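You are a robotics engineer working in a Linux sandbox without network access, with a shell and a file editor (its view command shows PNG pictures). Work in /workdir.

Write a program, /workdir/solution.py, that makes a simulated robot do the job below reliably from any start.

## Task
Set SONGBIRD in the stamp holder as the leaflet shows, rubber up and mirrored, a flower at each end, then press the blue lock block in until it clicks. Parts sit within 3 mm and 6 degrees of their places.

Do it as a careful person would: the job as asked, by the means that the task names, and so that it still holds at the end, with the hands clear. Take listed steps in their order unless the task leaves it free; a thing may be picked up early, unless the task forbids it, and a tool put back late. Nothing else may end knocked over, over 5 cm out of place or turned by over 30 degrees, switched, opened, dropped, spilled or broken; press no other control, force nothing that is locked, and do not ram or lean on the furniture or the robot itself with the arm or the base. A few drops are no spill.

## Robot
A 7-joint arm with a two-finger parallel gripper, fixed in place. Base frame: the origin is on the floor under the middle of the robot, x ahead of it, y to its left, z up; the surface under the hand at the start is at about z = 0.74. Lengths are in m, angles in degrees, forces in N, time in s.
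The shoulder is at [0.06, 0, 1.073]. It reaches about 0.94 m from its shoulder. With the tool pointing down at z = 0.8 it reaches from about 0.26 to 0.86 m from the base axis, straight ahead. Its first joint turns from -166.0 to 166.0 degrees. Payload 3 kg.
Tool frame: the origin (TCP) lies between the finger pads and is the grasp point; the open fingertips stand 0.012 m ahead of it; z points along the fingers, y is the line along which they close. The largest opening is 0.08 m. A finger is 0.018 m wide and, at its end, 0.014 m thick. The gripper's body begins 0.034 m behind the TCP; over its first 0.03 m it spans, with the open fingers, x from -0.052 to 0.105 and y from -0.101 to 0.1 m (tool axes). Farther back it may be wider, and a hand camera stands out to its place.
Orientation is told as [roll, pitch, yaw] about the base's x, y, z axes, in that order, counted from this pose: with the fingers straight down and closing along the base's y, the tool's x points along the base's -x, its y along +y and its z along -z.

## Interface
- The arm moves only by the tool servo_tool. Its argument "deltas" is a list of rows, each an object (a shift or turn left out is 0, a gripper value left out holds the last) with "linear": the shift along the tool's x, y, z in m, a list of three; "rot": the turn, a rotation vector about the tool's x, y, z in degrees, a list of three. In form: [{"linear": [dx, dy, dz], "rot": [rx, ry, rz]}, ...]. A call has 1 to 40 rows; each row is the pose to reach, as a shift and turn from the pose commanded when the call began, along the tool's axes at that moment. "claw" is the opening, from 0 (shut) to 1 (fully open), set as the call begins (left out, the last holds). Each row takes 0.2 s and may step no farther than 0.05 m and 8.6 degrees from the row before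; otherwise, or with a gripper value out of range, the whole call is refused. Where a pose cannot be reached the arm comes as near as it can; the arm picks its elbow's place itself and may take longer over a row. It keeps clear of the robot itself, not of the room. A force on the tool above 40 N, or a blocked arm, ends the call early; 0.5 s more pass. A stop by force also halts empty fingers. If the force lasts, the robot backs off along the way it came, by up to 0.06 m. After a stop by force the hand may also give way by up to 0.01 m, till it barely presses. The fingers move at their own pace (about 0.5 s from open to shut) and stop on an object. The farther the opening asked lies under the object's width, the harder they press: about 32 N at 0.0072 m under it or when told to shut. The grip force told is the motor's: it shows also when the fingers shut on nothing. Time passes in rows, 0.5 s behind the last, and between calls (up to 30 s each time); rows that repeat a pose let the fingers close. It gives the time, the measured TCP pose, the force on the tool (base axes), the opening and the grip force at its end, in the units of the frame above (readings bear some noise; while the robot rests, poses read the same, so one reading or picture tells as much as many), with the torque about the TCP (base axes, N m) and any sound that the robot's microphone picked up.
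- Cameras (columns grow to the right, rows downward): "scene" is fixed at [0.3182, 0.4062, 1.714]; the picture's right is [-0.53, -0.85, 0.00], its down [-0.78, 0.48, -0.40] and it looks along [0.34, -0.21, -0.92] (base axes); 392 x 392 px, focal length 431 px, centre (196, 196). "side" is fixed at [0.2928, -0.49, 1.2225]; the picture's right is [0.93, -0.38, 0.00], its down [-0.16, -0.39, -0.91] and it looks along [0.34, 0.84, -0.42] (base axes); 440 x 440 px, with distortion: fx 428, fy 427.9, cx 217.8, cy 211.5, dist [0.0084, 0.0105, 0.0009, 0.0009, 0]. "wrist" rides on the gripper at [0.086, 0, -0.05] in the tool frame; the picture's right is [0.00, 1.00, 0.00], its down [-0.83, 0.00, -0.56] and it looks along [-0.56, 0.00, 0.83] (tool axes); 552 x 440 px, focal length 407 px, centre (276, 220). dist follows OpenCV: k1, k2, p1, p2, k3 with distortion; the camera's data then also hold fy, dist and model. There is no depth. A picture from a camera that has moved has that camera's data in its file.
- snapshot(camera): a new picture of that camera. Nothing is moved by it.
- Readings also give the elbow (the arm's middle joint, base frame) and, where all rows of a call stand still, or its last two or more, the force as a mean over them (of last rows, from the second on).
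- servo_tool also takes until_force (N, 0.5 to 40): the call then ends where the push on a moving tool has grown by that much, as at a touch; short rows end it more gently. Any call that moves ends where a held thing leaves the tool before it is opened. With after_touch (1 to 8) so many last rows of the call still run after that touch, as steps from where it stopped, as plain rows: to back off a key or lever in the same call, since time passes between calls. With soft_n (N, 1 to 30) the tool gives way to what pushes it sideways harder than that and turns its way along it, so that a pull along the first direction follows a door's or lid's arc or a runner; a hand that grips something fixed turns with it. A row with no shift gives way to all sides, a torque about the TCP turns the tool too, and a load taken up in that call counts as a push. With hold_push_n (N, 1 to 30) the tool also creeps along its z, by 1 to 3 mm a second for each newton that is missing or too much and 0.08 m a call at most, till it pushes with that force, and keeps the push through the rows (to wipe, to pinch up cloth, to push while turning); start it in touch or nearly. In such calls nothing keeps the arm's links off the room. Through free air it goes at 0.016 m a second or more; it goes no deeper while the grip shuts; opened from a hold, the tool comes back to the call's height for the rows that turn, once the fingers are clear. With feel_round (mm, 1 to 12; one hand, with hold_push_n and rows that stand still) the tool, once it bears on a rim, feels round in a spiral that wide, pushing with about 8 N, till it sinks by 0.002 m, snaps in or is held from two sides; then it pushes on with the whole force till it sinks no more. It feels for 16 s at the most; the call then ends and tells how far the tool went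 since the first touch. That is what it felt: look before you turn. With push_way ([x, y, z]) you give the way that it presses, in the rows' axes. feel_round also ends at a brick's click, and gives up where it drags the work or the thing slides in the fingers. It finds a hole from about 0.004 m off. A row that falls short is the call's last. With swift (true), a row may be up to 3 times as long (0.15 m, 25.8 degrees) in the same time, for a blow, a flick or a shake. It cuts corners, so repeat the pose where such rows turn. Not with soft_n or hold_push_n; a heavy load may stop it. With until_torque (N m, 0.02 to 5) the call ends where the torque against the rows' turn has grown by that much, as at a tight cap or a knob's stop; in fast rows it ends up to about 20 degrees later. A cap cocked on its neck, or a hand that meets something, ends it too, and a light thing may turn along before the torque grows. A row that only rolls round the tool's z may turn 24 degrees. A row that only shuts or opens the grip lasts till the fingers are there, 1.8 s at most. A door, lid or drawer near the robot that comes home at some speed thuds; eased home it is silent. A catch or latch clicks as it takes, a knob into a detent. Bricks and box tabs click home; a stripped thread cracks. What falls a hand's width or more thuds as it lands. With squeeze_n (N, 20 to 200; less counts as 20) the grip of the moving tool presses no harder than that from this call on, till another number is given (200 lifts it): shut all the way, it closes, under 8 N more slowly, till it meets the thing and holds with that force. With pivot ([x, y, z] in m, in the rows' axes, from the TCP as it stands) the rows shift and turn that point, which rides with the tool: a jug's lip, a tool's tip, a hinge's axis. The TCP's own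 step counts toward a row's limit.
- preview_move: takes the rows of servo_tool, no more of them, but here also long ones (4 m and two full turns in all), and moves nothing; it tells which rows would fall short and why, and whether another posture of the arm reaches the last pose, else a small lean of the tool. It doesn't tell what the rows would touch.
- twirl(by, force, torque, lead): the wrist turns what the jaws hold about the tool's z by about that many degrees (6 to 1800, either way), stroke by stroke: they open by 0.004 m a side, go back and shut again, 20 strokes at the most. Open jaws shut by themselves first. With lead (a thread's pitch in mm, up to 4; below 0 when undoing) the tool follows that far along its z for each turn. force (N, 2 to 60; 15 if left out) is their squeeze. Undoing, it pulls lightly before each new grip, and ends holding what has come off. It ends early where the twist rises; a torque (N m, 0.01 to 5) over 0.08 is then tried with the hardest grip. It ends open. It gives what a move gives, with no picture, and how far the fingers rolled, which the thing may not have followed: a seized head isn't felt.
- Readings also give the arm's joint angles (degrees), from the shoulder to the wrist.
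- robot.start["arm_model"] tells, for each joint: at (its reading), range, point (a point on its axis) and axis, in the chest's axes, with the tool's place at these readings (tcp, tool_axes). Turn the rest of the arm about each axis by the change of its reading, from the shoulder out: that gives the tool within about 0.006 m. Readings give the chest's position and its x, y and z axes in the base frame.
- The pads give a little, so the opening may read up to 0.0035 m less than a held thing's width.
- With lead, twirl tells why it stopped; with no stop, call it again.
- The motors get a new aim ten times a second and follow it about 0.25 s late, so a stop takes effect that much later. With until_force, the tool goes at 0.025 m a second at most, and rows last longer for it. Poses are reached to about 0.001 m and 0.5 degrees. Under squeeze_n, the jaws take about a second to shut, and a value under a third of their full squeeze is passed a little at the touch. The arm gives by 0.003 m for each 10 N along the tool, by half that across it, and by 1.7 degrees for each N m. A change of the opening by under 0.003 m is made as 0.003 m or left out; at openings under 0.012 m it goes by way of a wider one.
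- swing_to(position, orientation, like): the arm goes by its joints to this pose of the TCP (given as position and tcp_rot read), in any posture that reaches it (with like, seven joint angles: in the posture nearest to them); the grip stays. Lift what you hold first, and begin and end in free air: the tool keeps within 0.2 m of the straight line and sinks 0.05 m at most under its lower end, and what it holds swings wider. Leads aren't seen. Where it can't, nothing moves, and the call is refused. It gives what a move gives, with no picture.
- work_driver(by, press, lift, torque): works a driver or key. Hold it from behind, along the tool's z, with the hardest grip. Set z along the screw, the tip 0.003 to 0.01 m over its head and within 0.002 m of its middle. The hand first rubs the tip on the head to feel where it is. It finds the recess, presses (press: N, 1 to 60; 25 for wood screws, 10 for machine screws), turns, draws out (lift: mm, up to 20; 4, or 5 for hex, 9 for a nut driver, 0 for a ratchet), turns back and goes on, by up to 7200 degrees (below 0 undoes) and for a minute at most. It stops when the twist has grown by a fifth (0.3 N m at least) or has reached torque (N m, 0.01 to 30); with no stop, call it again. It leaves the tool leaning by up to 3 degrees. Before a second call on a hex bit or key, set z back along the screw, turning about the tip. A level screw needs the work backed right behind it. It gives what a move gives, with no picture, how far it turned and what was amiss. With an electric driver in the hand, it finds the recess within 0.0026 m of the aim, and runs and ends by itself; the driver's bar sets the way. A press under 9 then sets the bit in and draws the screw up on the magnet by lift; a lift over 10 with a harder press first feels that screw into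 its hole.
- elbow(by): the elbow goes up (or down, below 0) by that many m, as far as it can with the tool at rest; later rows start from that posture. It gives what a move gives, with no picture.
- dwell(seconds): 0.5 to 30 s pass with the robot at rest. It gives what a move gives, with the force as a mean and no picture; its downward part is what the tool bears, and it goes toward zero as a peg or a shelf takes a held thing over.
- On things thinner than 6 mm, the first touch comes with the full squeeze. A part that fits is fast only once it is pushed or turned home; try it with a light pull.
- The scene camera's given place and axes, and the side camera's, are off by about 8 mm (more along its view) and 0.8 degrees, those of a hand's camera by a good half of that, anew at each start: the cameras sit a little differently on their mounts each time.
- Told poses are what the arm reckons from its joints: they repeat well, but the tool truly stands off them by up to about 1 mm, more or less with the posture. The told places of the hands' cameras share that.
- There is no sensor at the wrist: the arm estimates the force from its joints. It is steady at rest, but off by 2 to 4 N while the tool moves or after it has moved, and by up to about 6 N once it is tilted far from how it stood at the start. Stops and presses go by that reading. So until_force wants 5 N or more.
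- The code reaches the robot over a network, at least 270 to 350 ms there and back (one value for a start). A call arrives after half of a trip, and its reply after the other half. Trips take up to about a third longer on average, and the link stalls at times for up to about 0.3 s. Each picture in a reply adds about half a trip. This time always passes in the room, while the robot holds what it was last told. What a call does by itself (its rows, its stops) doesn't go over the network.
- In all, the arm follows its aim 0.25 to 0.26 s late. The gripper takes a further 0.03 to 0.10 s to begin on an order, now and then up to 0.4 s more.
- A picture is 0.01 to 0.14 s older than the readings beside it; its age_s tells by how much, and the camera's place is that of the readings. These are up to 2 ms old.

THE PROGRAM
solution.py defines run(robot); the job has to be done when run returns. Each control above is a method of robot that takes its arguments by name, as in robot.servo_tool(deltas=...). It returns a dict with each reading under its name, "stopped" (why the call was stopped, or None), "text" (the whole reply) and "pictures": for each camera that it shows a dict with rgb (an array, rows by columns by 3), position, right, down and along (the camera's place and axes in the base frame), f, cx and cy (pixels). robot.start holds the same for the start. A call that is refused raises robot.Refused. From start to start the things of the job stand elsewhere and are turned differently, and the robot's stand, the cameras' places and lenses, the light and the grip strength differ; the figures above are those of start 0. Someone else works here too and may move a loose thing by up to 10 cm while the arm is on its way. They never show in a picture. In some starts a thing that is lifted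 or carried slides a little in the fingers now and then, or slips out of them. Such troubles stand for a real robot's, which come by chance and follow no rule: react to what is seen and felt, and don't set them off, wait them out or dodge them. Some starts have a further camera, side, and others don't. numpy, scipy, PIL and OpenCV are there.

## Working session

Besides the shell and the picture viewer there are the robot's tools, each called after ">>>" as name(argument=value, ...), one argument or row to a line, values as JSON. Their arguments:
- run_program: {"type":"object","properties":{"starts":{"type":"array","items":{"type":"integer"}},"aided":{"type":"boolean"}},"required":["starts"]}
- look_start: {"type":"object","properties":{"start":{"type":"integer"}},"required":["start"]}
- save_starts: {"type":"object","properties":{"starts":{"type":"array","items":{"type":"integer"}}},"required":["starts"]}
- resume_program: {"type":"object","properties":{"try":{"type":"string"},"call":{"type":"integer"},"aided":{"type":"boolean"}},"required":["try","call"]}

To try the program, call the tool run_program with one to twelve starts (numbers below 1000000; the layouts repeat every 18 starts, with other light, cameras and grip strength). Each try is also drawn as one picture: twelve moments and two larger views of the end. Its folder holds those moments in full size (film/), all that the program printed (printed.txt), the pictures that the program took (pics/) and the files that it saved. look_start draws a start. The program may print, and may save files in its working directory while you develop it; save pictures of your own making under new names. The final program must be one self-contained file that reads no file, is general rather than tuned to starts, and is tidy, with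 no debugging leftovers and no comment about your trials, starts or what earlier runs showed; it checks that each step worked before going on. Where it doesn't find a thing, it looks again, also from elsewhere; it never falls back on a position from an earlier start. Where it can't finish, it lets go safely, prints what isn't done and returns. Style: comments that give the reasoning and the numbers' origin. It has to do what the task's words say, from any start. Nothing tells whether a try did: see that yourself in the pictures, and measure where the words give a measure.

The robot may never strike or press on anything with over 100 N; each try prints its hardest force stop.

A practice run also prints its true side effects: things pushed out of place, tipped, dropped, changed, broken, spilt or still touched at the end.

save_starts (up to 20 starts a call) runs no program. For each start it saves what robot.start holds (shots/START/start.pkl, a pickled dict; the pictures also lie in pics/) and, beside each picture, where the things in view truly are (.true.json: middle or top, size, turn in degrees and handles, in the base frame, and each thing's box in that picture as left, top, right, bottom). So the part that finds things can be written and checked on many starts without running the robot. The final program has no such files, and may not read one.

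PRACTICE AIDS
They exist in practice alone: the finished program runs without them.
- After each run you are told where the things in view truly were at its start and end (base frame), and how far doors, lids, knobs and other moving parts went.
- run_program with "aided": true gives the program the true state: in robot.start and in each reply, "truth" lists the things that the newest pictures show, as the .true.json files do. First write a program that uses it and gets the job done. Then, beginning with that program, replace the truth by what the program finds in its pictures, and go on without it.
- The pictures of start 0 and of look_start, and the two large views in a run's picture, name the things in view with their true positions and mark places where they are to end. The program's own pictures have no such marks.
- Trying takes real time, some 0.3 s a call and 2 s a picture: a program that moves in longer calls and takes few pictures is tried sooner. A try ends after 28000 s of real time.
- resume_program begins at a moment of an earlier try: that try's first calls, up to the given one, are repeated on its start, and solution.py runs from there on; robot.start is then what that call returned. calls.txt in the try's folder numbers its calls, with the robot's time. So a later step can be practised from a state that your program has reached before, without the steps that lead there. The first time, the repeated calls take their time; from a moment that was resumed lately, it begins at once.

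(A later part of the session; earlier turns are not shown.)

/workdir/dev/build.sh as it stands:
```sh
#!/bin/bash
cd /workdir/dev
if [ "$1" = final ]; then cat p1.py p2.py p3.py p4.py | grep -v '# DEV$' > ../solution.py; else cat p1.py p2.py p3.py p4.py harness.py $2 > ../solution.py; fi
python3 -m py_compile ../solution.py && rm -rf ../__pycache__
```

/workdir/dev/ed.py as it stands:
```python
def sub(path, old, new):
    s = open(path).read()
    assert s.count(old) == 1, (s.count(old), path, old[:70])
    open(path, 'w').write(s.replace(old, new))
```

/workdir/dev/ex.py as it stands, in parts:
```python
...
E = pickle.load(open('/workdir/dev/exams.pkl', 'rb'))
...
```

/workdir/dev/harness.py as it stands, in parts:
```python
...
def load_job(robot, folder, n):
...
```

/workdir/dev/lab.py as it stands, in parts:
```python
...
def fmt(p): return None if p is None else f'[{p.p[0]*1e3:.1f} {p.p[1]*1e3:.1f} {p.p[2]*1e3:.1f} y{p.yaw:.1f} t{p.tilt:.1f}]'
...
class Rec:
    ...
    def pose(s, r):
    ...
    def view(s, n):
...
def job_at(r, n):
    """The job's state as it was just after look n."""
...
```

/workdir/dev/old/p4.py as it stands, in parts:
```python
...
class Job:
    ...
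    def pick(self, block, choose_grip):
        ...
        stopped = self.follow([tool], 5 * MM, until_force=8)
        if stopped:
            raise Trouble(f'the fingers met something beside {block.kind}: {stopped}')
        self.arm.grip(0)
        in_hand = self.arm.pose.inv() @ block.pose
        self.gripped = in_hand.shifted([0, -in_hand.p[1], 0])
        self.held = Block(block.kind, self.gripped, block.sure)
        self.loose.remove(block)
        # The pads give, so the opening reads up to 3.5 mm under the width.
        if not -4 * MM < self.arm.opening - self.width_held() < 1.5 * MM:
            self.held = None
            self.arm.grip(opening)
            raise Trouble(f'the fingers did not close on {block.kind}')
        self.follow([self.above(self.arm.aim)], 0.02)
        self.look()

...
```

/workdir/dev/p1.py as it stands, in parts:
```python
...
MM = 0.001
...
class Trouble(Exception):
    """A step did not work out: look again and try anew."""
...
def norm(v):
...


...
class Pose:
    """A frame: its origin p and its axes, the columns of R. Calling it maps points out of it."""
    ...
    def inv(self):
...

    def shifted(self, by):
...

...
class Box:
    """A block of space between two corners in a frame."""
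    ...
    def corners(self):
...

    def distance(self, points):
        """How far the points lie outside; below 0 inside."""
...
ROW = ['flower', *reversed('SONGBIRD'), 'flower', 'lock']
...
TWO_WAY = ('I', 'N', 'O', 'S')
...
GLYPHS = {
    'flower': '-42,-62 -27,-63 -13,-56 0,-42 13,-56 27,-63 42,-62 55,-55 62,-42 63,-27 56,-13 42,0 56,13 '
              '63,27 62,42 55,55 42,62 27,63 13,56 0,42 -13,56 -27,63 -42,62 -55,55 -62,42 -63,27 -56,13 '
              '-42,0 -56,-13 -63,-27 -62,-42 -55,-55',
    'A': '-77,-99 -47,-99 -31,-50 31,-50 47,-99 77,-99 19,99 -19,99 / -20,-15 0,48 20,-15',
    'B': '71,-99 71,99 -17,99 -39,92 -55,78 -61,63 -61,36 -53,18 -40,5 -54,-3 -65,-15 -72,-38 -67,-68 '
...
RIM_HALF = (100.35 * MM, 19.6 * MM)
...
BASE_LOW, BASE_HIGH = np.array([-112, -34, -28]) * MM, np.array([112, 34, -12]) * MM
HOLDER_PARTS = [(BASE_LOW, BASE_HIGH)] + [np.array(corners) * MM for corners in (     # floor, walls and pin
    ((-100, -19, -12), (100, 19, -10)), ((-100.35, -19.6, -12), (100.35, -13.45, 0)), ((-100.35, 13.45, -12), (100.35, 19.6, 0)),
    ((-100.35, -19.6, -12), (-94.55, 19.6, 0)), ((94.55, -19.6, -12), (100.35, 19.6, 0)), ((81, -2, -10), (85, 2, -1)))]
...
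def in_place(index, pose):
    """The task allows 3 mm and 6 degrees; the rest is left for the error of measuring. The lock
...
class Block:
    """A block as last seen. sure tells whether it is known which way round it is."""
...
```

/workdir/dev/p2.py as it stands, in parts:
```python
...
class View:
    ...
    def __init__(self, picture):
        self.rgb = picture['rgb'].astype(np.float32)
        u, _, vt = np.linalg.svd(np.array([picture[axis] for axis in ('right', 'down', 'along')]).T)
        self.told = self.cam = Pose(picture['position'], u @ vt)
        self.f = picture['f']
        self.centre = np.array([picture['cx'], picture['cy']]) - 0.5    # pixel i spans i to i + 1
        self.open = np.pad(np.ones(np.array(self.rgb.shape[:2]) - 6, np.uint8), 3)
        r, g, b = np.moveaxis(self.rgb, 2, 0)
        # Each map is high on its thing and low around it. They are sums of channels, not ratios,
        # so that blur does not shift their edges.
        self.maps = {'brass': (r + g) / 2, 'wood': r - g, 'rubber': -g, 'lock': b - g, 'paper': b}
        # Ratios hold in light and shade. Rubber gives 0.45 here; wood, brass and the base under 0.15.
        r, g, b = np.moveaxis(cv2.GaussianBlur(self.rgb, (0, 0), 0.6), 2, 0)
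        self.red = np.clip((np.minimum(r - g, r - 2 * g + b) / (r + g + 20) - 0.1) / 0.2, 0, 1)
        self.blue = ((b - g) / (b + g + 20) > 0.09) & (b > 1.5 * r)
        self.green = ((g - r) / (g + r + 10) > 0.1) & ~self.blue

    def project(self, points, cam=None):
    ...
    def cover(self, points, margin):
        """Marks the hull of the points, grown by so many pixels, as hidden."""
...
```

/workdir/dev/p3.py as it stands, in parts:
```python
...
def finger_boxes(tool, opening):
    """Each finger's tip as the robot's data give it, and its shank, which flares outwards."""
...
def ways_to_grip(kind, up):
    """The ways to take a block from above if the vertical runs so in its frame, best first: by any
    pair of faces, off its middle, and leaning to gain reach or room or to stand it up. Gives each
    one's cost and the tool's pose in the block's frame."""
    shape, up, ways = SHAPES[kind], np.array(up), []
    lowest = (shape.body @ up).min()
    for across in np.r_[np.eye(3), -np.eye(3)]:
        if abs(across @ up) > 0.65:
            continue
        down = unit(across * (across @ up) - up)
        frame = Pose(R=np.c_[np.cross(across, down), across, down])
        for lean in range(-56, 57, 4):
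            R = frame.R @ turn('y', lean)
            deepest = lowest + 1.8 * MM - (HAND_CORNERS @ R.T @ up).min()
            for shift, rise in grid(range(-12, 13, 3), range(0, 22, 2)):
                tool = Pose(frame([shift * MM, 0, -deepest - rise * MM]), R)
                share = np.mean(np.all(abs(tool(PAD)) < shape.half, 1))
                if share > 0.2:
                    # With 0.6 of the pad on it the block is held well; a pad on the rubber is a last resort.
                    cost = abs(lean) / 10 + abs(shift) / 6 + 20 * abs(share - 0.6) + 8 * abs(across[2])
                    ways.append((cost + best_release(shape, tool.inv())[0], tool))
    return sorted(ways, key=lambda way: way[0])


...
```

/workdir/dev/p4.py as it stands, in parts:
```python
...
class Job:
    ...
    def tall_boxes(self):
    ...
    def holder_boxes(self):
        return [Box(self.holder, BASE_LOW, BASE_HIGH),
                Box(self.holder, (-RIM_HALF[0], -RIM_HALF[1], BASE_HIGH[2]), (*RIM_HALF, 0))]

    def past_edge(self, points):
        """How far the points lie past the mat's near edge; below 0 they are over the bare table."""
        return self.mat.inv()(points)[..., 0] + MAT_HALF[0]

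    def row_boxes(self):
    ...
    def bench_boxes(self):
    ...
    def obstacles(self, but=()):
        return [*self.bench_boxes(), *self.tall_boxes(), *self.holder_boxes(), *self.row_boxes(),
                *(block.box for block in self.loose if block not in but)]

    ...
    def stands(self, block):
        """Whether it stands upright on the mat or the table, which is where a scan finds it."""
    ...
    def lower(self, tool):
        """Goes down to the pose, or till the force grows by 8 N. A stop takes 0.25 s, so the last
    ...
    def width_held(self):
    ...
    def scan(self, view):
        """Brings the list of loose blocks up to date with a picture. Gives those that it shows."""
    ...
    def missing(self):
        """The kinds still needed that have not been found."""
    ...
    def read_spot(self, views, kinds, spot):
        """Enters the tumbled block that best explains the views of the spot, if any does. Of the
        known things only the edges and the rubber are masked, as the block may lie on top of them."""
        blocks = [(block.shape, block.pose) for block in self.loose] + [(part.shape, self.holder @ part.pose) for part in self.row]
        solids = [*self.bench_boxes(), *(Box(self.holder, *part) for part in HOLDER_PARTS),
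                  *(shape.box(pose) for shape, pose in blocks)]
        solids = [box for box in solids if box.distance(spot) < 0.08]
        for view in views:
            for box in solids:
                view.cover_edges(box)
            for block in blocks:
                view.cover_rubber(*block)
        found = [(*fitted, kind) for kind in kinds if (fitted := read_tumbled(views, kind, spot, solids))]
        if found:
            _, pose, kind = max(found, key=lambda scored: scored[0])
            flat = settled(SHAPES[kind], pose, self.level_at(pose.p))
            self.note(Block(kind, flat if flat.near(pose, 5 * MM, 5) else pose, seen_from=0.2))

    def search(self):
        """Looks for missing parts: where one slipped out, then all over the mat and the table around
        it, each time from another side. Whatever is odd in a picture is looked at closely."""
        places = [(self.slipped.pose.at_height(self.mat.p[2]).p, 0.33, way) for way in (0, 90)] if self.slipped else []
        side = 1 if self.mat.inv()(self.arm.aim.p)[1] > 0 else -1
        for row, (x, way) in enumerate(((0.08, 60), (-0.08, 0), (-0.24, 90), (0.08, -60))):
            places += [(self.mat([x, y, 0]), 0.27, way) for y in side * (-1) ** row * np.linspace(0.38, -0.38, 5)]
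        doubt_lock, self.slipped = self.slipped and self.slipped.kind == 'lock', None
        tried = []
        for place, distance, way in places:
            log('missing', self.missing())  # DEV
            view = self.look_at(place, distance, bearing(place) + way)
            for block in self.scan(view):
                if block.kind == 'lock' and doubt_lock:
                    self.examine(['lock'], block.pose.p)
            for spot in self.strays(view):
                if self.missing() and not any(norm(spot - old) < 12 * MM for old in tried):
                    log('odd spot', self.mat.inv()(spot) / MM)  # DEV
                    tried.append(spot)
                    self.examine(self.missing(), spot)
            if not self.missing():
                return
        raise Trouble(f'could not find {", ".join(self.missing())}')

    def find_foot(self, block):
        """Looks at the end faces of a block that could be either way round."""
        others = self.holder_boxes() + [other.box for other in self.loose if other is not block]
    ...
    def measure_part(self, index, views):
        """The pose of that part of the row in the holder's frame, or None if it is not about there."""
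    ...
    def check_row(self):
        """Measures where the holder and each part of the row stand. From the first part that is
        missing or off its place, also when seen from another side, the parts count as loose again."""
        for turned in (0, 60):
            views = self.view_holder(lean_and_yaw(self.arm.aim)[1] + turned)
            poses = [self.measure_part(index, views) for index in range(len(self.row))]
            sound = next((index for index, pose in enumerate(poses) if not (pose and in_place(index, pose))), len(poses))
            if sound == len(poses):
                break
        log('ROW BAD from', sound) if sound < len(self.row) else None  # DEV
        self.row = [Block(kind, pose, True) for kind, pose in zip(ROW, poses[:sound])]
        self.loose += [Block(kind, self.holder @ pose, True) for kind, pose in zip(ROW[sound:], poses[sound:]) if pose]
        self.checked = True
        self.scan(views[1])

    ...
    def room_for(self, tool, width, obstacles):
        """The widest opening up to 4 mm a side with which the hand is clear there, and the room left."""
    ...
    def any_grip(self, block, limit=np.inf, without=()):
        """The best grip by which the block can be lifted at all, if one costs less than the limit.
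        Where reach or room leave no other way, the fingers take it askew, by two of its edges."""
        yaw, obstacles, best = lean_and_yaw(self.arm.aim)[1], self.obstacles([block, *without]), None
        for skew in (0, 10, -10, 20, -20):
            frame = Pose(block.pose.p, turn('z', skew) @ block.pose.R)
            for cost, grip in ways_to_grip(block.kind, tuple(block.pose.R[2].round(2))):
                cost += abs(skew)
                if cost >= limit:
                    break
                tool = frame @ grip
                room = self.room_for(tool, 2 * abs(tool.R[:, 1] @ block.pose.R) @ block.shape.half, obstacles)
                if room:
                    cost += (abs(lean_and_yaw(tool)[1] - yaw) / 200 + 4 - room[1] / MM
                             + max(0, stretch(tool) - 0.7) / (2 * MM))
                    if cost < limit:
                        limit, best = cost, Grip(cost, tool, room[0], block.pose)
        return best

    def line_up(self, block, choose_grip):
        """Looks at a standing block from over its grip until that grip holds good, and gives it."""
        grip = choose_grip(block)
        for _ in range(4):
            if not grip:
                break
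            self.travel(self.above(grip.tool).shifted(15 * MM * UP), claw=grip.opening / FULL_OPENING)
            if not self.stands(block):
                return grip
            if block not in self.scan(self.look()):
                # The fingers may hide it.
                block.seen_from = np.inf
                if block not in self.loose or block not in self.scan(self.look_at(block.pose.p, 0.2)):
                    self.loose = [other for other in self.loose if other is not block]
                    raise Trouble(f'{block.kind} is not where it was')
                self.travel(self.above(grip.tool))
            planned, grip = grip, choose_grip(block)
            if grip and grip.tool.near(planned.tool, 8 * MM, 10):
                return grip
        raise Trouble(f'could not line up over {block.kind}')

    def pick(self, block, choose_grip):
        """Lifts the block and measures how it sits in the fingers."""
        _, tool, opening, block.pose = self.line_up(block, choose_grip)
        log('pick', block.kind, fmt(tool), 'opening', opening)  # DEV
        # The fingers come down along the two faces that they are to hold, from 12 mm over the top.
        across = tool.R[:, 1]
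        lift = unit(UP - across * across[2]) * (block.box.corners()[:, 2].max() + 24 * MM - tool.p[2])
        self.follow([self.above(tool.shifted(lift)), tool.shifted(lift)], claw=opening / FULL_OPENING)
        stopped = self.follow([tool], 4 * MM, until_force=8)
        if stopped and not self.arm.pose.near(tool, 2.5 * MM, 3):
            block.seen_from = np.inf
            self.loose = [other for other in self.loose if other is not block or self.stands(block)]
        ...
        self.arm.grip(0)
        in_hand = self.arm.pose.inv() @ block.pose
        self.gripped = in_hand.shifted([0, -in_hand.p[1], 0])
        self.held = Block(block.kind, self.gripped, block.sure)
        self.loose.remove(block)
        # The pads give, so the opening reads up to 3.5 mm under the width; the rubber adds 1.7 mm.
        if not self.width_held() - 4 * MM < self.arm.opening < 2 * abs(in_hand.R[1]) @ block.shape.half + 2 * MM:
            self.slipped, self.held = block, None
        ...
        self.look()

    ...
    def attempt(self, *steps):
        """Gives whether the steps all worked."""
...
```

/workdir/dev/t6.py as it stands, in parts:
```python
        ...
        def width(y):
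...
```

View /workdir/v/a.png

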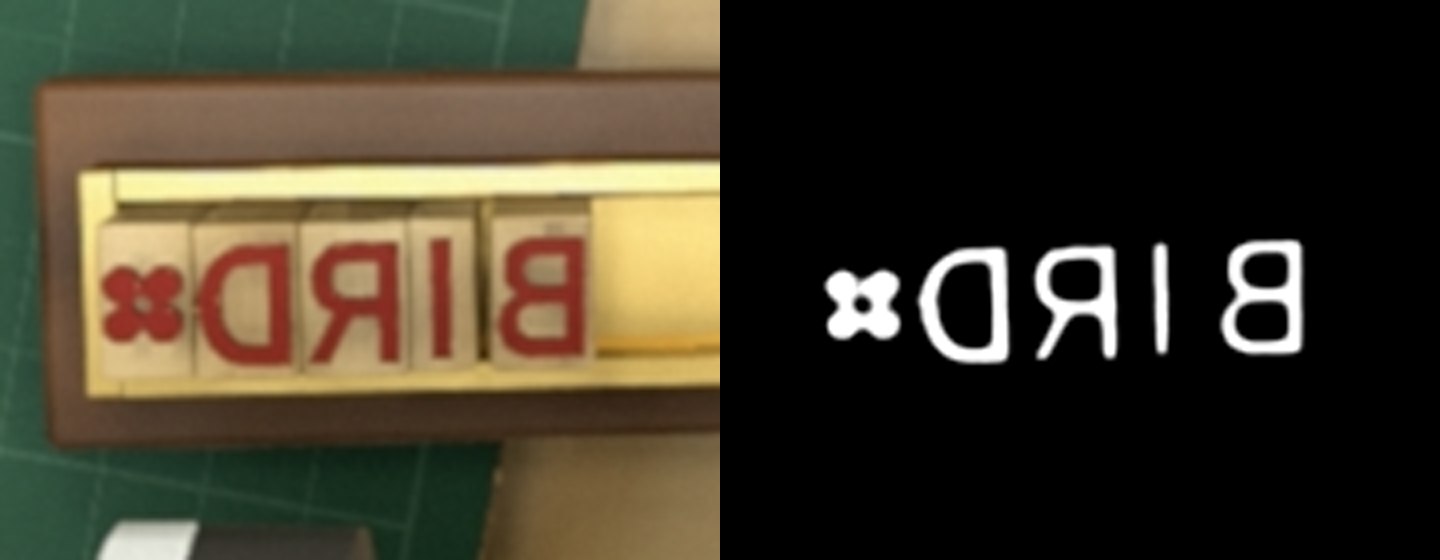

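```bash
cd /workdir/dev; ls; ls /workdir/runs | tr '\n' ' '; cat t23.py | head -40; cat sh24.sh; cat t24.py
```

```text
base0.py
build.sh
core.py
drops.py
ed.py
ex.py
exams.pkl
exams.py
exp.py
geo.py
glyphs.txt
harness.py
items.pkl
lab.py
layouts.pkl
leaf.pkl
meas1.pkl
meas1.py
meas2.py
meas3.py
meas4.pkl
meas4.py
meas5.py
meas6.py
meas7.py
o1.txt
o2.txt
old
p1.py
p2.py
p3.py
p4.py
p4_old.py
rep.py
sh24.sh
show.py
t1.py
t10.py
t11.py
t12.py
t13.py
t14.py
t15.py
t16.py
t17.py
t18.py
t19.py
t2.py
t20.py
t21.py
t22.py
t23.py
t24.py
t25.py
t26.py
t3.py
t4.py
t5.py
t6.py
t7.py
t8.py
t9.py
truths.pkl
x1.py
x2.py
x3.py
x4.py
x5.py
x6.py
x7.py
002_start2 003_start0 004_start10 004_start15 004_start16 005_start17 005_start9 006_start17 007_start0 007_start17 008_start0 009_start5 010_start0 011_start0 011_start5 012_start5 013_start0 014_start0 014_start4 014_start5 015_start17 015_start19 015_start20 015_start21 015_start22 015_start24 015_start25 015_start26 015_start27 015_start28 015_start29 015_start30 016_start17 017_start13 017_start14 017_start24 017_start25 017_start33 017_start34 018_start13 018_start14 018_start17 018_start19 018_start24 018_start25 018_start29 018_start33 018_start34 019_start0 019_start13 019_start19 019_start2 019_start24 019_start25 019_start4 019_start5 020_start24 021_start24 022_start0 022_start10 022_start13 022_start15 022_start2 022_start25 022_start4 022_start9 exec(open('lab.py').read())
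out=[]
def log(*a): out.append(a)
for st in (13,19,24,25,29,14,17,33,34):
    r=Rec(18,st)
    idx=[i for i,l in enumerate(r.log) if l.startswith('  row flower') and r.log[i-1].startswith('holder')]
    for i in idx:
        ns=[int(l.split('#')[1]) for l in r.log[:i] if 'look #' in l][-2:]
        j,v=job_at(r,ns[1]); views=[job_at(r,ns[0])[1],v]
        if j.held:
            for w in views: w.cover(j.held.shape.box(w.tool@j.held.pose).corners(),5)
        j.track_holder(views,(12,8,4,2,1.5),(5,5,5,3,3,3))
        for view in views:
            seen = fit(j.holder, rim_edges(j.row_boxes()), [view], (3, 1.5), (1, 1, 1, 0.1, 0.1, 0.1))[0]
            view.cam = j.holder @ seen.inv() @ view.cam
        for k in range(len(j.row)):
            p=j.measure_part(k,views)
            if not p or not in_place(k,p) or out[-1][3]<0.7 or out[-1][4]<0.55: print(st,ns,*out[-1], p and in_place(k,p))
rows=[o for o in out if o[0]=='  row']; print(len(rows), np.percentile([o[3] for o in rows],[0,1,10,50]), np.percentile([o[4] for o in rows],[0,1,10,50]), np.percentile([o[2][2] for o in rows],[0,1,50,99,100]))
sort -n o1.txt o2.txt | sed "s/np.float64//g; s/[()',]//g; s/None/-/g" | paste -d'|' - - -
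exec(open('/workdir/dev/ex.py').read())
import time
cv2.setNumThreads(1)
out = []
def log(*a): out.append(a)
sel = eval(sys.argv[1]) if len(sys.argv) > 1 else range(len(E))
for i in sel:
    e = E[i]; j, vs = setup(e); n0 = len(j.loose); t0 = time.time(); out.clear(); before = list(j.loose)
    j.read_spot(vs, [e['kind']], e['spot']); t = e['truth']
    new = [b for b in j.loose if b not in before]; b = new[0] if new else None
    res = ('ok' if not b else 'FALSE') if not t else 'MISS' if not b else 'ok' if norm(b.pose.p - t['centre']) < .004 and abs(b.pose.tilt - t['tilt']) < 7 else 'WRONG'
    far = t and round(norm((e['spot'] - t['centre'])[:2]) / MM)
    print(i, res, e['kind'], t and t['tilt'], far, out and out[-1][2:4] + (out[-1][4].split()[-1],), '%.0fs' % (time.time() - t0), flush=True)
```

```bash
cd /workdir/dev; cp p1.py p2.py p3.py p4.py old/; cat > t27.py <<'E'
exec(open('lab.py').read())
cv2.setNumThreads(1)
out = []
def log(*a): out.append(a)
tot = [0, 0, 0]; M = []
_cm = colour_match
for d in sorted(glob.glob('/workdir/runs/01[89]_start*') + glob.glob('/workdir/runs/022_start*')):
    run, st = d.split('/')[-1].split('_start')
    try: r = Rec(int(run), st)
    except Exception as e: print(d, e); continue
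    i = next(i for i, l in enumerate(r.log) if l.startswith('mat '))
    ns = [int(l.split('#')[1]) for l in r.log[:i] if 'look #' in l]
    nxt = min(n for n in r.states if n > ns[-1])
    j, _ = job_at(r, nxt); j.loose = []; j.held = None; j.holder = Pose(*r.states[ns[-1]]['holder'])
    T = {}
    for n in ns:
        for t in r.calls[n - 1][2].get('truth', []):
            if 'block' in t['name']: T[t['name']] = t
    seen = 0; bad = []
    for n in ns:
        v = r.view(n)
        for box in finger_boxes(v.tool, r.opening): v.cover(box.corners(), 45)
        for b in j.scan(v):
            seen += 1
            t = min(T.values(), key=lambda t: norm(np.array(t['centre']) - b.pose.p))
            per = 180 if b.kind in TWO_WAY + ('flower', 'lock') and not (b.sure and b.kind in TWO_WAY) else 360
            if b.kind.lower() not in t['name'].split() or norm(np.array(t['centre']) - b.pose.p) > .004: bad.append((n, b.kind, t['name']))
            if b.kind != 'lock': M.append((b.kind, _cm(v, b.kind, b.pose)))
    tot[0] += seen; tot[1] += len(j.missing()); tot[2] += len(bad)
    print(run, st, seen, len(j.loose), j.missing(), bad)
print(tot)
for k in GLYPHS: print(k, np.percentile([m for kk, m in M if kk == k], [0, 10, 50]), end='; ')
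E
time python3 t27.py
```

```text
018 13 31 14 [] [(17, 'flower', 'letter a block')]
018 14 19 14 [] [(23, 'flower', 'letter a block')]
018 17 24 14 [] [(20, 'flower', 'letter a block')]
018 19 18 11 ['G'] [(27, 'flower', 'letter a block')]
018 24 17 11 ['I'] [(28, 'flower', 'letter a block')]
018 25 28 14 [] [(11, 'flower', 'letter a block'), (19, 'flower', 'letter a block')]
018 29 11 9 ['S', 'O', 'G', 'I'] [(27, 'flower', 'letter a block')]
018 33 29 14 [] [(19, 'flower', 'letter a block')]
018 34 18 10 ['G', 'I'] [(17, 'flower', 'letter t block')]
019 0 14 12 ['I'] [(17, 'flower', 'letter i block')]
019 13 31 14 [] [(17, 'flower', 'letter a block')]
019 19 17 12 ['G'] [(21, 'flower', 'letter a block')]
019 2 24 14 [] [(17, 'flower', 'letter a block')]
019 24 16 11 ['I'] [(22, 'flower', 'letter a block')]
019 25 27 14 [] [(9, 'flower', 'letter a block'), (17, 'flower', 'letter a block')]
019 4 3 3 ['S', 'O', 'G', 'R', 'B', 'N', 'D', 'I'] [(25, 'flower', 'letter t block')]
019 5 19 13 ['I'] [(17, 'flower', 'letter i block')]
022 0 12 11 ['G', 'I'] [(17, 'flower', 'letter i block')]
022 10 4 4 ['S', 'O', 'G', 'R', 'B', 'N', 'I'] [(17, 'flower', 'letter i block')]
022 13 30 14 [] [(17, 'flower', 'letter a block')]
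022 15 15 6 ['S', 'O', 'G', 'R', 'I'] [(18, 'flower', 'letter a block')]
022 2 24 14 [] [(17, 'flower', 'letter a block')]
022 25 25 14 [] [(9, 'flower', 'letter a block'), (17, 'flower', 'letter a block')]
022 4 3 3 ['flower', 'S', 'O', 'G', 'B', 'N', 'D', 'I'] [(25, 'flower', 'letter t block')]
022 9 10 9 ['O', 'G', 'I'] [(17, 'flower', 'letter i block')]
[469, 45, 28]
flower [0.65 0.69 0.75]; A [0.65 0.66 0.77]; B [0.55 0.66 0.73]; D [0.65 0.68 0.77]; E [0.65 0.66 0.77]; G [0.66 0.68 0.74]; I [0.65 0.66 0.7 ]; N [0.65 0.67 0.75]; O [0.47 0.66 0.7 ]; R [0.66 0.69 0.75]; S [0.65 0.67 0.75]; T [0.66 0.66 0.73]; 
real	0m27.343s
user	0m39.817s
sys	0m3.160s
```

```bash
cd /workdir/dev; python3 - <<'E'
from ed import sub
sub('p2.py', """        # Ratios hold in light and shade. Rubber gives 0.45 here; wood, brass and the base under 0.15.
        r, g, b = np.moveaxis(cv2.GaussianBlur(self.rgb, (0, 0), 0.6), 2, 0)
        self.red = np.clip((np.minimum(r - g, r - 2 * g + b) / (r + g + 20) - 0.1) / 0.2, 0, 1)
""", """        # Ratios hold in light and shade. Rubber gives 0.45 here; wood, brass and the base under 0.15.
        # So 0.2 is surely rubber, and next to that a pixel that is half rubber, half wood gives 0.12.
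        r, g, b = np.moveaxis(cv2.GaussianBlur(self.rgb, (0, 0), 0.6), 2, 0)
        redness = np.minimum(r - g, r - 2 * g + b) / (r + g + 20)
        self.red = np.clip(redness / 0.24, 0, 1) * cv2.dilate(np.uint8(redness > 0.2), np.ones((5, 5), np.uint8))
""")
sub('t27.py', "T[t['name']] = t", "T[t['name'], round(t['centre'][1], 2)] = t")
E
time python3 t27.py
```

```text
018 13 34 14 [] []
018 14 23 14 [] []
018 17 30 14 [] []
018 19 24 13 ['G'] []
018 24 29 14 [] []
018 25 33 14 [] []
018 29 26 14 [] []
018 33 32 14 [] []
018 34 29 14 [] []
019 0 23 14 [] [(9, 'flower', 'flower block')]
019 13 35 14 [] []
019 19 24 13 ['G'] []
019 2 29 14 [] []
019 24 28 14 [] []
019 25 31 14 [] []
019 4 21 14 [] [(9, 'I', 'letter n block')]
019 5 27 14 [] []
022 0 23 14 [] []
022 10 18 13 ['S'] []
022 13 34 14 [] []
022 15 31 14 [] []
022 2 29 14 [] []
022 25 30 14 [] [(9, 'S', 'letter s block')]
022 4 22 14 [] []
022 9 21 14 [] []
[686, 3, 3]
flower [0.69 0.75 0.87]; A [0.66 0.73 0.85]; B [0.57 0.69 0.86]; D [0.66 0.8  0.86]; E [0.5  0.7  0.79]; G [0.73 0.77 0.86]; I [0.55 0.72 0.79]; N [0.66 0.76 0.84]; O [0.51 0.71 0.82]; R [0.69 0.73 0.84]; S [0.67 0.77 0.85]; T [0.71 0.72 0.81]; 
real	0m25.398s
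user	0m43.806s
sys	0m1.932s
```

```bash
cd /workdir/dev; python3 t23.py | tail -5; for f in t13 t14 t15 t16 t17 t18 t20 t21 t22; do echo "$f: $(grep -c measure_held $f.py)"; done | grep -v ': 0'; (python3 t24.py "range(0,len(E),2)" > o1.txt &  python3 t24.py "range(1,len(E),2)" > o2.txt; wait); sh sh24.sh
```

```text
25 [263, 265]   row B [ 6.12  0.25  0.31 -0.03  0.01 -0.44] 1.0 0.93 7 False
839 [0.76 0.88 0.98 1.  ] [0.7  0.76 0.83 0.88] [0.12 0.26 0.48 0.9  1.84]
0 ok I 55 6 0.95 0.91 t56.1] 4s|1 ok I 0 1 0.94 0.87 t1.1] 5s|2 MISS I 0 43 0.0 1.0 t137.0] 4s
3 ok I - - 0.54 1.0 t143.5] 4s|4 ok I - - 0.3 1.0 t146.8] 4s|5 ok I 90 5 0.91 0.81 t89.1] 4s
6 ok I 57 8 0.95 0.92 t58.0] 4s|7 ok N 17 6 0.86 0.9 t18.6] 4s|8 ok O 90 24 0.75 0.75 t90.1] 4s
9 ok O - - 0.35 0.98 t146.5] 4s|10 ok O - - 0.44 0.15 t179.1] 4s|11 ok O 90 26 0.91 0.73 t90.1] 4s
12 ok O - - 0.48 1.0 t165.1] 4s|13 WRONG B 0 17 0.78 0.61 t90.6] 4s|14 WRONG B 0 2 0.72 0.66 t90.7] 4s
15 MISS I 0 29 0.46 0.25 t87.5] 4s|16 MISS I 0 29 0.52 0.13 t160.5] 4s|17 ok I - - 0.36 0.88 t173.4] 4s
18 ok R 0 7 0.75 0.87 t0.2] 3s|19 ok I - - 0.28 1.0 t142.0] 4s|20 ok O 0 10 0.71 0.87 t0.2] 4s
21 ok N 0 9 0.89 0.83 t0.3] 4s|22 ok R 3 2 0.81 0.89 t4.1] 4s|23 ok I 3 2 0.81 0.8 t2.4] 4s
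24 ok I 3 2 0.85 0.78 t2.1] 4s|25 ok N - - 0.26 1.0 t134.4] 4s|26 ok I 3 11 0.89 0.81 t3.3] 4s
27 ok I 3 21 0.83 0.81 t3.5] 4s|28 ok I - - 0.28 1.0 t118.8] 3s|29 ok D 17 4 0.71 0.9 t16.9] 4s
30 ok D 17 4 0.75 0.9 t17.0] 3s|31 ok D 19 3 0.69 0.9 t19.3] 4s|32 ok D - - 0.34 0.9 t168.6] 4s
33 ok D 19 10 0.79 0.89 t20.1] 3s|34 ok D 17 6 0.79 0.88 t16.4] 3s|35 ok D - - 0.28 0.79 t114.8] 3s
36 ok D 17 13 0.77 0.87 t16.6] 4s|37 ok G 90 8 0.89 0.78 t89.4] 4s|38 ok R 0 4 0.78 0.89 t0.9] 3s
39 MISS R 0 48 0.33 0.83 t156.0] 4s|40 ok R - - 0.32 1.0 t173.4] 4s|41 ok R - - 0.28 0.48 t164.7] 3s
42 ok R - - 0.27 0.24 t100.7] 4s|43 ok R - - 0.3 1.0 t147.2] 3s|44 ok R 0 8 0.85 0.89 t0.4] 4s
45 ok R - - 0.0 1.0 t154.5] 4s|46 ok R - - 0.4 0.41 t176.5] 4s|47 ok R - - 0.33 1.0 t162.0] 4s
48 ok R 0 12 0.88 0.89 t0.1] 4s|49 ok R 0 6 0.83 0.9 t0.2] 4s|50 ok R 0 4 0.74 0.91 t0.6] 4s
51 ok R 0 3 0.8 0.89 t1.7] 4s|52 ok R 90 8 0.78 0.84 t90.3] 4s|53 ok I - - 0.65 0.54 t5.8] 3s
54 ok I 0 11 0.9 0.84 t0.4] 3s|55 ok flower 0 6 0.79 0.88 t1.4] 4s|56 ok R 0 6 0.79 0.86 t0.9] 4s
57 ok I 90 3 0.8 0.73 t89.7] 3s|58 ok G 90 5 0.9 0.72 t89.5] 3s|59 ok D 1 5 0.74 0.9 t0.8] 4s
60 ok D 180 18 0.95 0.91 t179.4] 3s|61 ok D 90 8 0.86 0.7 t90.0] 3s|62 ok D 1 3 0.74 0.91 t1.3] 3s
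63 ok D 53 4 0.87 0.81 t54.5] 4s|64 ok I - - 0.43 0.18 t90.6] 4s|65 ok I - - 0.32 1.0 t117.7] 4s
66 ok I 90 9 0.87 0.79 t89.5] 3s|67 ok G - - 0.76 0.03 t179.6] 3s|68 ok G - - 0.37 0.9 t176.9] 4s
69 ok flower - - 0.47 1.0 t175.0] 4s|70 ok flower - - 0.37 1.0 t126.8] 4s|71 ok flower 0 31 0.96 0.9 t1.7] 4s
72 MISS flower 0 48 0.37 0.19 t142.5] 4s|73 ok O - - 0.81 0.03 t179.3] 4s|74 ok O - - 0.33 1.0 t143.2] 4s
75 ok O - - 0.32 1.0 t91.0] 5s|76 ok O 0 19 0.82 0.87 t0.0] 4s|77 ok I - - 0.41 1.0 t112.6] 4s
78 ok I - - 0.41 1.0 t149.8] 4s|79 ok I 0 12 0.9 0.78 t0.7] 4s|
```

```bash
cd /workdir/dev; cat ex.py | head -30; cp p2.py p2_new.py; cp old/p2.py p2.py; python3 t24.py "[13,14,15,16,53]"; mv p2_new.py p2.py; python3 - <<'E'
exec(open('/workdir/dev/ex.py').read())
for i in (13,14,15,16,53): print({k:(v if k in('kind','spot','truth','run','start','ns','name') else '..') for k,v in E[i].items()})
E
```

```text
exec(open('/workdir/dev/lab.py').read())
E = pickle.load(open('/workdir/dev/exams.pkl', 'rb'))
def setup(e):
    st = e['pics'][-1][1]; P = lambda p: p and Pose(*p); B = lambda b: b and Block(b[0], P(b[1]), b[2])
    j = Job.__new__(Job); j.arm = Arm.__new__(Arm); j.leaflet = None; j.barred = []; j.held = None; j.arm.calibrated = True
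    j.mat, j.holder, j.row, j.loose = P(st['mat']), P(st['holder']), [B(b) for b in st['row']], [B(b) for b in st['loose']]
    if e['truth']: j.loose = [b for b in j.loose if norm(b.pose.p - e['truth']['centre']) > 0.006]
    views = []
    for pic, s, opening in e['pics']:
        v = View(pic); v.tool, v.cam = v.told @ P(s['seat']).inv(), v.told @ P(s['mount'])
        for box in finger_boxes(v.tool, opening): v.cover(box.corners(), 5)
        views.append(v)
    return j, views
def crop(v, p, h=70, k=3, items=()):
    u, w = v.project(p).astype(int); im = draw(v, items, k=k)
    im = cv2.copyMakeBorder(im, h * k, h * k, h * k, h * k, 0)
    u, w = np.clip(u, 0, 551), np.clip(w, 0, 439)
    return im[w * k:(w + 2 * h) * k, u * k:(u + 2 * h) * k]
13 WRONG B 0 17 (np.float64(0.78), np.float64(0.62), 't90.6]') 5s
14 WRONG B 0 2 (np.float64(0.72), np.float64(0.68), 't90.7]') 4s
15 MISS I 0 29 (np.float64(0.65), np.float64(0.1), 't92.4]') 5s
16 MISS I 0 29 (np.float64(0.52), np.float64(0.17), 't160.5]') 4s
53 ok I None None (np.float64(0.66), np.float64(0.54), 't5.8]') 3s
{'run': 19, 'st': '..', 'ns': [990, 992, 994, 996], 'spot': array([0.48, 0.4 , 0.77]), 'kind': 'B', 'truth': {'name': 'letter b block', 'centre': [0.482, 0.388, 0.78], 'size': [0.017, 0.026, 0.026], 'yaw': 141.0, 'tilt': 0, 'foot_top_z': [0.767, 0.793]}, 'H': '..', 'pics': '..', 'key': '..'}
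{'run': 19, 'st': '..', 'ns': [1002, 1004, 1006, 1008], 'spot': array([0.48, 0.39, 0.77]), 'kind': 'B', 'truth': {'name': 'letter b block', 'centre': [0.482, 0.388, 0.78], 'size': [0.017, 0.026, 0.026], 'yaw': 141.0, 'tilt': 0, 'foot_top_z': [0.767, 0.793]}, 'H': '..', 'pics': '..', 'key': '..'}
{'run': 19, 'st': '..', 'ns': [1020, 1022, 1024, 1026], 'spot': array([0.5 , 0.41, 0.77]), 'kind': 'I', 'truth': {'name': 'letter i block', 'centre': [0.493, 0.379, 0.78], 'size': [0.011, 0.026, 0.026], 'yaw': 141.0, 'tilt': 0, 'foot_top_z': [0.767, 0.793]}, 'H': '..', 'pics': '..', 'key': '..'}
{'run': 19, 'st': '..', 'ns': [1040, 1042, 1044, 1048], 'spot': array([0.52, 0.39, 0.77]), 'kind': 'I', 'truth': {'name': 'letter i block', 'centre': [0.493, 0.379, 0.78], 'size': [0.011, 0.026, 0.026], 'yaw': 141.0, 'tilt': 0, 'foot_top_z': [0.767, 0.793]}, 'H': '..', 'pics': '..', 'key': '..'}
{'run': 19, 'st': '..', 'ns': [32, 34, 36, 38], 'spot': array([ 0.73, -0.  ,  0.77]), 'kind': 'I', 'truth': None, 'H': '..', 'pics': '..', 'key': '..'}
```

```bash
cd /workdir/dev; grep -n "met something" -B12 /workdir/runs/022_start25/log.txt | cut -c1-200 | head -15; python3 show.py 22:25 a 102 104 106 108
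```

```text
183-   move [491.7 333.8 970.4 y-31.8 t150.0]  err [-0.65  0.27  0.55 -0.13 -0.04 -0.08] t 193.1 F [1.1, -1.4, 0.6] w 0.0 J [ 31   6  13 130 -45  46 -72]  
184-   look #108
185-holder [ 0.06 -0.03  0.45 -0.05 -0.05 -0.01] [1. 1.] [546.0 237.4 776.6 y11.5 t0.8]
186-  row flower [-0.04  0.25  0.35 -0.03  0.02 -0.03] 1.0 0.84 1
187-  row D [ 0.1   0.08  0.4  -0.05  0.02  0.  ] 1.0 0.89 1
188-scan A(-0.1,-0.1,0.1,0)
189-firmness 20.0057112830134 [ 29.8  110.99]
190-===== R
191-   move [478.9 164.7 830.5 y-108.0 t176.0] {'claw': np.float64(0.35)} err [-0.2   0.04 -0.13  0.32  0.   -0.07] t 202.5 F [1.6, 0.0, 0.3] w 0.0279 J [ 15  12   6 148   7  17 -58]  
192-pick R [478.9 164.7 758.4 y-108.0 t176.0] opening 0.028
193-   move [478.9 164.7 781.7 y-108.0 t176.0] {'claw': np.float64(0.35)} err [ 0.    0.44 -0.2   0.32  0.    0.03] t 203.9 F [-0.6, -0.2, 0.0] w 0.0279 J [ 15  20   6 147   7  10 -58]  
194-   move [478.9 164.7 758.4 y-108.0 t176.0] {'until_force': 8} err [ 0.5   0.34 10.9  -0.19  0.06  0.02] t 205.7 F [-0.5, 0.1, -0.2] w 0.0279 J [ 16  23   5 146   6   9 -57] stopped in row 5: the f
195:TROUBLE the fingers met something beside R
--
423-   move [493.1 335.8 969.8 y-34.7 t150.0]  err [ 0.06  0.84 -0.25 -0.   -0.   -0.25] t 533.5 F [0.5, 0.0, 1.3] w 0.0279 J [ 34   7  11 128 -44  48 -70]  
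```

View /workdir/v/a.png

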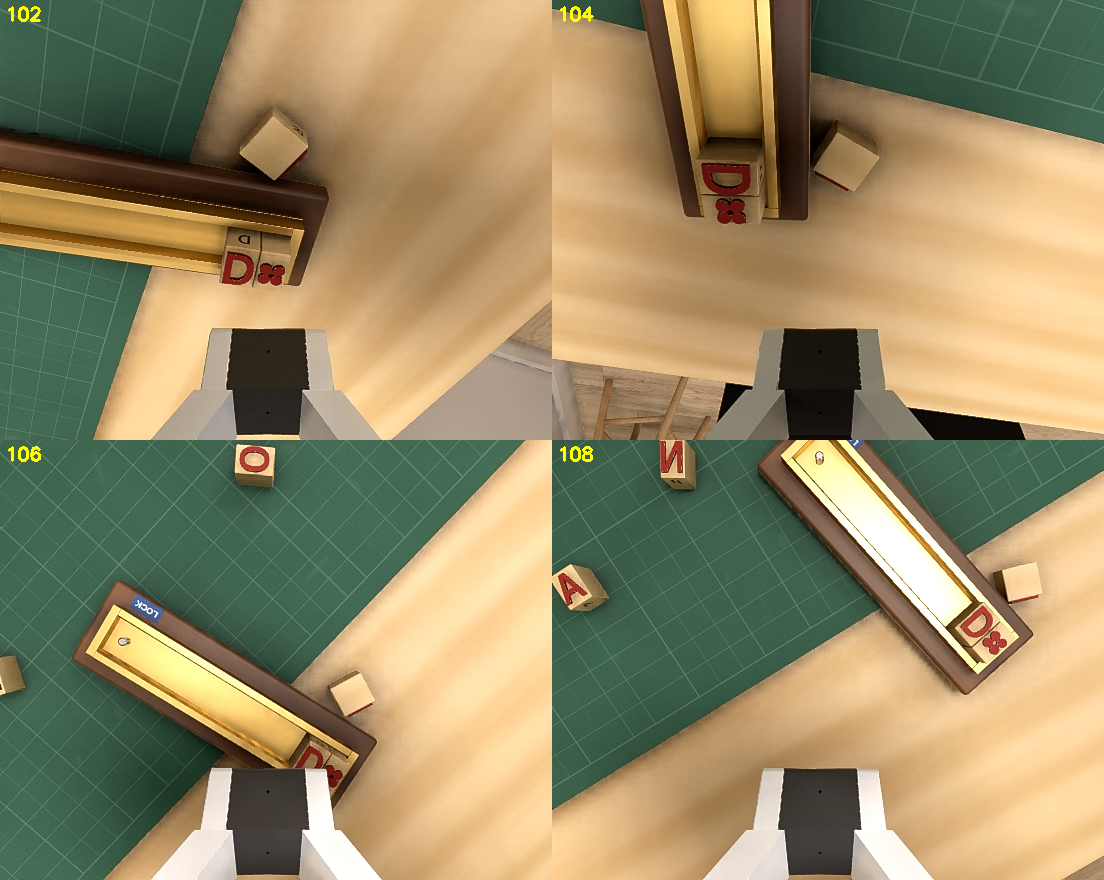

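```bash
cd /workdir/dev; cat x7.py; python3 - <<'E'
from ed import sub
# rubber counted in the width
sub('p3.py', "        frame = Pose(R=np.c_[np.cross(across, down), across, down])\n",
    "        frame = Pose(across * (across @ shape.box(Pose()).pose.p), np.c_[np.cross(across, down), across, down])\n")
sub('p4.py', "for skew in (0, 10, -10, 20, -20):", "for skew in (0, 10, -10, 20, -20, 30, -30, 42, -42):")
sub('p4.py', "room = self.room_for(tool, 2 * abs(tool.R[:, 1] @ block.pose.R) @ block.shape.half, obstacles)",
    "room = self.room_for(tool, 2 * abs(tool.R[:, 1] @ block.pose.R) @ block.box.half, obstacles)")
sub('p4.py', """            block.seen_from = np.inf
            self.loose = [other for other in self.loose if other is not block or self.stands(block)]
""", """            block.seen_from = np.inf
            self.barred.append(tool)
            self.loose = [other for other in self.loose if other is not block or self.stands(block)]
""")
sub('p4.py', "self.gripped = in_hand.shifted([0, -in_hand.p[1], 0])", "self.gripped = in_hand.shifted([0, -block.shape.box(in_hand).pose.p[1], 0])")
sub('p4.py', """        # The pads give, so the opening reads up to 3.5 mm under the width; the rubber adds 1.7 mm.
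        if not self.width_held() - 4 * MM < self.arm.opening < 2 * abs(in_hand.R[1]) @ block.shape.half + 2 * MM:""",
"""        # The pads give, so the opening reads up to 3.5 mm under the width.
        if not self.width_held() - 4 * MM < self.arm.opening < 2 * abs(in_hand.R[1]) @ block.box.half + 1.5 * MM:""")
sub('p4.py', """        return [Box(self.holder, BASE_LOW, BASE_HIGH),
                Box(self.holder, (-RIM_HALF[0], -RIM_HALF[1], BASE_HIGH[2]), (*RIM_HALF, 0))]
""", """        return [Box(self.holder, BASE_LOW, BASE_HIGH),
                Box(self.holder, (-RIM_HALF[0], -RIM_HALF[1], BASE_HIGH[2]), (*RIM_HALF, 0))]

    def holder_parts(self):
        \"\"\"As above, but with the trough open.\"\"\"
        return [Box(self.holder, *part) for part in HOLDER_PARTS]
""")
sub('p4.py', "return [*self.bench_boxes(), *self.tall_boxes(), *self.holder_boxes(), *self.row_boxes(),", "return [*self.bench_boxes(), *self.tall_boxes(), *self.holder_parts(), *self.row_boxes(),")
sub('p4.py', """        solids = [*self.bench_boxes(), *(Box(self.holder, *part) for part in HOLDER_PARTS),
                  *(shape.box(pose) for shape, pose in blocks)]
""", """        solids = [*self.bench_boxes(), *self.holder_parts(), *(shape.box(pose) for shape, pose in blocks)]
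""")
sub('p4.py', """        \"\"\"Measures where the holder and each part of the row stand. From the first part that is
        missing or off its place, also when seen from another side, the parts count as loose again.\"\"\"
""", """        \"\"\"Measures where the holder and each part of the row stand. From the first part that is
        missing or off its place, also when seen from another side, the parts count as loose again.
        A part that was taken for loose or lost, but stands in its place, counts as set.\"\"\"
""")
sub('p4.py', """            sound = next((index for index, pose in enumerate(poses) if not (pose and in_place(index, pose))), len(poses))
            if sound == len(poses):
                break
""", """            while len(poses) < len(ROW) and (pose := self.measure_part(len(poses), views)):
                poses.append(pose)
            sound = next((index for index, pose in enumerate(poses) if not (pose and in_place(index, pose))), len(poses))
            if sound >= len(self.row):
                break
""")
sub('p4.py', """        self.loose += [Block(kind, self.holder @ pose, True) for kind, pose in zip(ROW[sound:], poses[sound:]) if pose]
""", """        seen = [Block(kind, self.holder @ pose, True) for kind, pose in zip(ROW, poses) if pose]
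        self.loose = [block for block in self.loose if all(part.box.distance(block.pose.p) > 0 for part in seen)] + seen[sound:]
""")
sub('p4.py', """            if not self.missing():
                return
        raise Trouble(f'could not find {", ".join(self.missing())}')
""", """            if not self.missing():
                return
        self.check_row()
        if self.missing():
            raise Trouble(f'could not find {", ".join(self.missing())}')
""")
E
python3 - <<'E'
exec(open('/workdir/dev/lab.py').read())
import time
for st, n in ((25, 108), (9, 249)):
    r = Rec(22, st); n = max(k for k in r.states if k <= n); j, v = job_at(r, n)
    b = [b for b in j.loose if not j.stands(b)][0]; t = time.time(); g = j.any_grip(b)
    print(st, n, b.kind, fmt(j.holder.inv() @ b.pose), len(j.row), g and (g.cost, fmt(j.holder.inv() @ g.tool), g.opening), time.time() - t)
    print(j.holder.R.T @ b.pose.R, [fmt(p.pose) for p in j.row])
E
```

```text
def _run(robot):
    j = load_job(robot, '018_start24', N0)
    log('J', j.arm.reading['joint angles'])
    j.check_row()
    j.fetch(); j.step()
N0 = 72
25 108 R [-77.6 -52.8 -26.1 y14.3 t89.5] 2 (np.float64(113.66874769283783), '[-82.7 -60.2 -18.5 y-119.6 t176.5]', np.float64(0.0317)) 2.7605886459350586
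[[ 0.01  0.49 -0.87]
 [ 0.    0.87  0.49]
 [ 1.   -0.01  0.01]] ['[-86.7 0.2 2.4 y-0.1 t0.0]', '[-70.1 0.0 2.4 y-0.2 t0.1]']
9 249 I [-0.9 1.4 -4.3 y-125.5 t90.8] 3 (np.float64(25.984385421541887), '[-1.1 -4.9 6.9 y-90.0 t154.7]', np.float64(0.030000000000000027)) 0.25942564010620117
[[-0.01 -1.   -0.  ]
 [-0.01  0.   -1.  ]
 [ 1.   -0.01 -0.01]] ['[-86.4 -0.1 2.3 y0.1 t0.1]', '[-70.2 0.2 2.4 y0.0 t0.0]', '[-52.7 -0.4 2.3 y-0.1 t0.1]']
```

```bash
cd /workdir/dev; cat > mkx.sh <<'E'
#!/bin/bash
# mkx.sh FOLDER N PARTS : resume and go on till so many more parts are set
cat > x8.py <<F

def _run(robot):
    j = load_job(robot, '$1', $2); j.checked = False
    goal = len(j.row) + $3
    for _ in range(30):
        if len(j.row) >= goal and j.checked: break
        if not j.attempt(j.step): j.attempt(j.back_off)
    print(len(j.row), goal)
F
./build.sh dev x8.py
E
chmod +x mkx.sh; ./mkx.sh 022_start25 108 1; sed -n 106,110p /workdir/runs/022_start25/calls.txt | cut -c1-120
```

```text
106 191.1 s snapshot
107 193.1 s servo_tool
108 193.4 s snapshot
109 202.5 s servo_tool
110 203.9 s servo_tool
```

>>> resume_program(
  try="022_start25",
  call=108,
  aided=true,
)

```text
start 25: the program ran to its end; ended at 345 s after 83 calls; force stops 0; side effects: none; picture: runs/023_start25/film.png
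truly, at the start (base frame, m): brass stamp holder middle [0.526, 0.237, 0.762], turned 11.0 degrees; flower block middle [0.654, 0.491, 0.762], turned -46.0 degrees; letter d block middle [0.747, 0.342, 0.762], turned -165.0 degrees; letter r block middle [0.623, 0.027, 0.762], turned 39.0 degrees; letter i block middle [0.723, 0.49, 0.762], turned -87.0 degrees; letter b block middle [0.761, 0.138, 0.762], turned -6.0 degrees; letter g block middle [0.813, -0.059, 0.762], turned 48.0 degrees; letter n block middle [0.678, 0.338, 0.762], turned -122.0 degrees; letter o block middle [0.644, 0.102, 0.762], turned -51.0 degrees; letter s block middle [0.748, 0.435, 0.762], turned -85.0 degrees; flower block middle [0.664, -0.044, 0.762], turned 34.0 degrees; blue lock block middle [0.741, -0.157, 0.761], turned 32.0 degrees; letter a block middle [0.643, 0.445, 0.762], turned -90.0 degrees
truly, at the end (base frame, m): brass stamp holder middle [0.546, 0.237, 0.762], turned 11.0 degrees; flower block middle [0.461, 0.22, 0.778], turned 11.0 degrees; letter d block middle [0.477, 0.223, 0.778], turned 12.0 degrees; letter r block middle [0.494, 0.227, 0.778], turned 12.0 degrees; letter i block middle [0.723, 0.49, 0.762], turned -87.0 degrees; letter b block middle [0.761, 0.138, 0.762], turned -6.0 degrees; letter g block middle [0.813, -0.059, 0.762], turned 48.0 degrees; letter n block middle [0.678, 0.338, 0.762], turned -122.0 degrees; letter o block middle [0.644, 0.102, 0.762], turned -51.0 degrees; letter s block middle [0.748, 0.435, 0.762], turned -85.0 degrees; flower block middle [0.664, -0.044, 0.762], turned 34.0 degrees; blue lock block middle [0.741, -0.157, 0.761], turned 32.0 degrees; letter a block middle [0.643, 0.445, 0.762], turned -90.0 degrees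; word stamp project board middle [0.673, 0.22, 0.747], turned -90.0 degrees; letter t block middle [0.723, 0.55, 0.762], turned -94.0 degrees; letter e block middle [0.723, 0.01, 0.762], turned -89.0 degrees
3 3
```

```bash
cd /workdir/dev; python3 rep.py 23 2>&1 | cut -c1-600; python3 - <<'E'
import pickle
s = pickle.load(open('/workdir/runs/022_start9/states.pkl','rb')); print([k for k in s if 235<k<252])
E
./mkx.sh 022_start9 249 1
```

```text
023_start25 cpu 14.84 3 3 | tumbled R 0.78 0.7 t89.8]
[237, 239, 241, 243, 245, 247, 249]
```

>>> resume_program(
  try="022_start9",
  call=249,
  aided=true,
)

```text
start 9: the program ran to its end; ended at 574 s after 54 calls; force stops 0; side effects: none; picture: runs/024_start9/film.png
truly, at the start (base frame, m): brass stamp holder middle [0.541, 0.109, 0.762], turned 51.0 degrees; flower block middle [0.637, 0.434, 0.762], turned 19.0 degrees; letter d block middle [0.689, 0.282, 0.762], turned 144.0 degrees; letter r block middle [0.62, -0.069, 0.762], turned -136.0 degrees; letter i block middle [0.688, 0.423, 0.762], turned -164.0 degrees; letter b block middle [0.725, 0.002, 0.762], turned -108.0 degrees; letter g block middle [0.723, -0.178, 0.762], turned 23.0 degrees; letter n block middle [0.653, 0.274, 0.762], turned -4.0 degrees; letter o block middle [0.663, -0.051, 0.762], turned -165.0 degrees; letter s block middle [0.683, 0.325, 0.762], turned -79.0 degrees; flower block middle [0.667, -0.157, 0.762], turned 22.0 degrees; blue lock block middle [0.697, -0.28, 0.761], turned -70.0 degrees
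truly, at the end (base frame, m): brass stamp holder middle [0.541, 0.109, 0.762], turned 51.0 degrees; flower block middle [0.486, 0.042, 0.778], turned -129.0 degrees; letter d block middle [0.496, 0.055, 0.778], turned 51.0 degrees; letter r block middle [0.507, 0.068, 0.778], turned 51.0 degrees; letter i block middle [0.516, 0.08, 0.778], turned 51.0 degrees; letter b block middle [0.725, 0.002, 0.762], turned -108.0 degrees; letter g block middle [0.723, -0.178, 0.762], turned 23.0 degrees; letter n block middle [0.653, 0.274, 0.762], turned -4.0 degrees; letter o block middle [0.663, -0.051, 0.762], turned -165.0 degrees; letter s block middle [0.683, 0.325, 0.762], turned -79.0 degrees; flower block middle [0.667, -0.157, 0.762], turned 22.0 degrees; blue lock block middle [0.697, -0.28, 0.761], turned -70.0 degrees; letter a block middle [0.643, 0.345, 0.762], turned -90.0 degrees; word stamp project board middle [0.673, 0.12, 0.747], turned -90.0 degrees; letter t block middle [0.723, 0.45, 0.762], turned -94.0 degrees; letter e block middle [0.723, -0.09, 0.762], turned -89.0 degrees
4 4
```

```bash
cd /workdir/dev; ./build.sh dev
```

```text
(no output)
```

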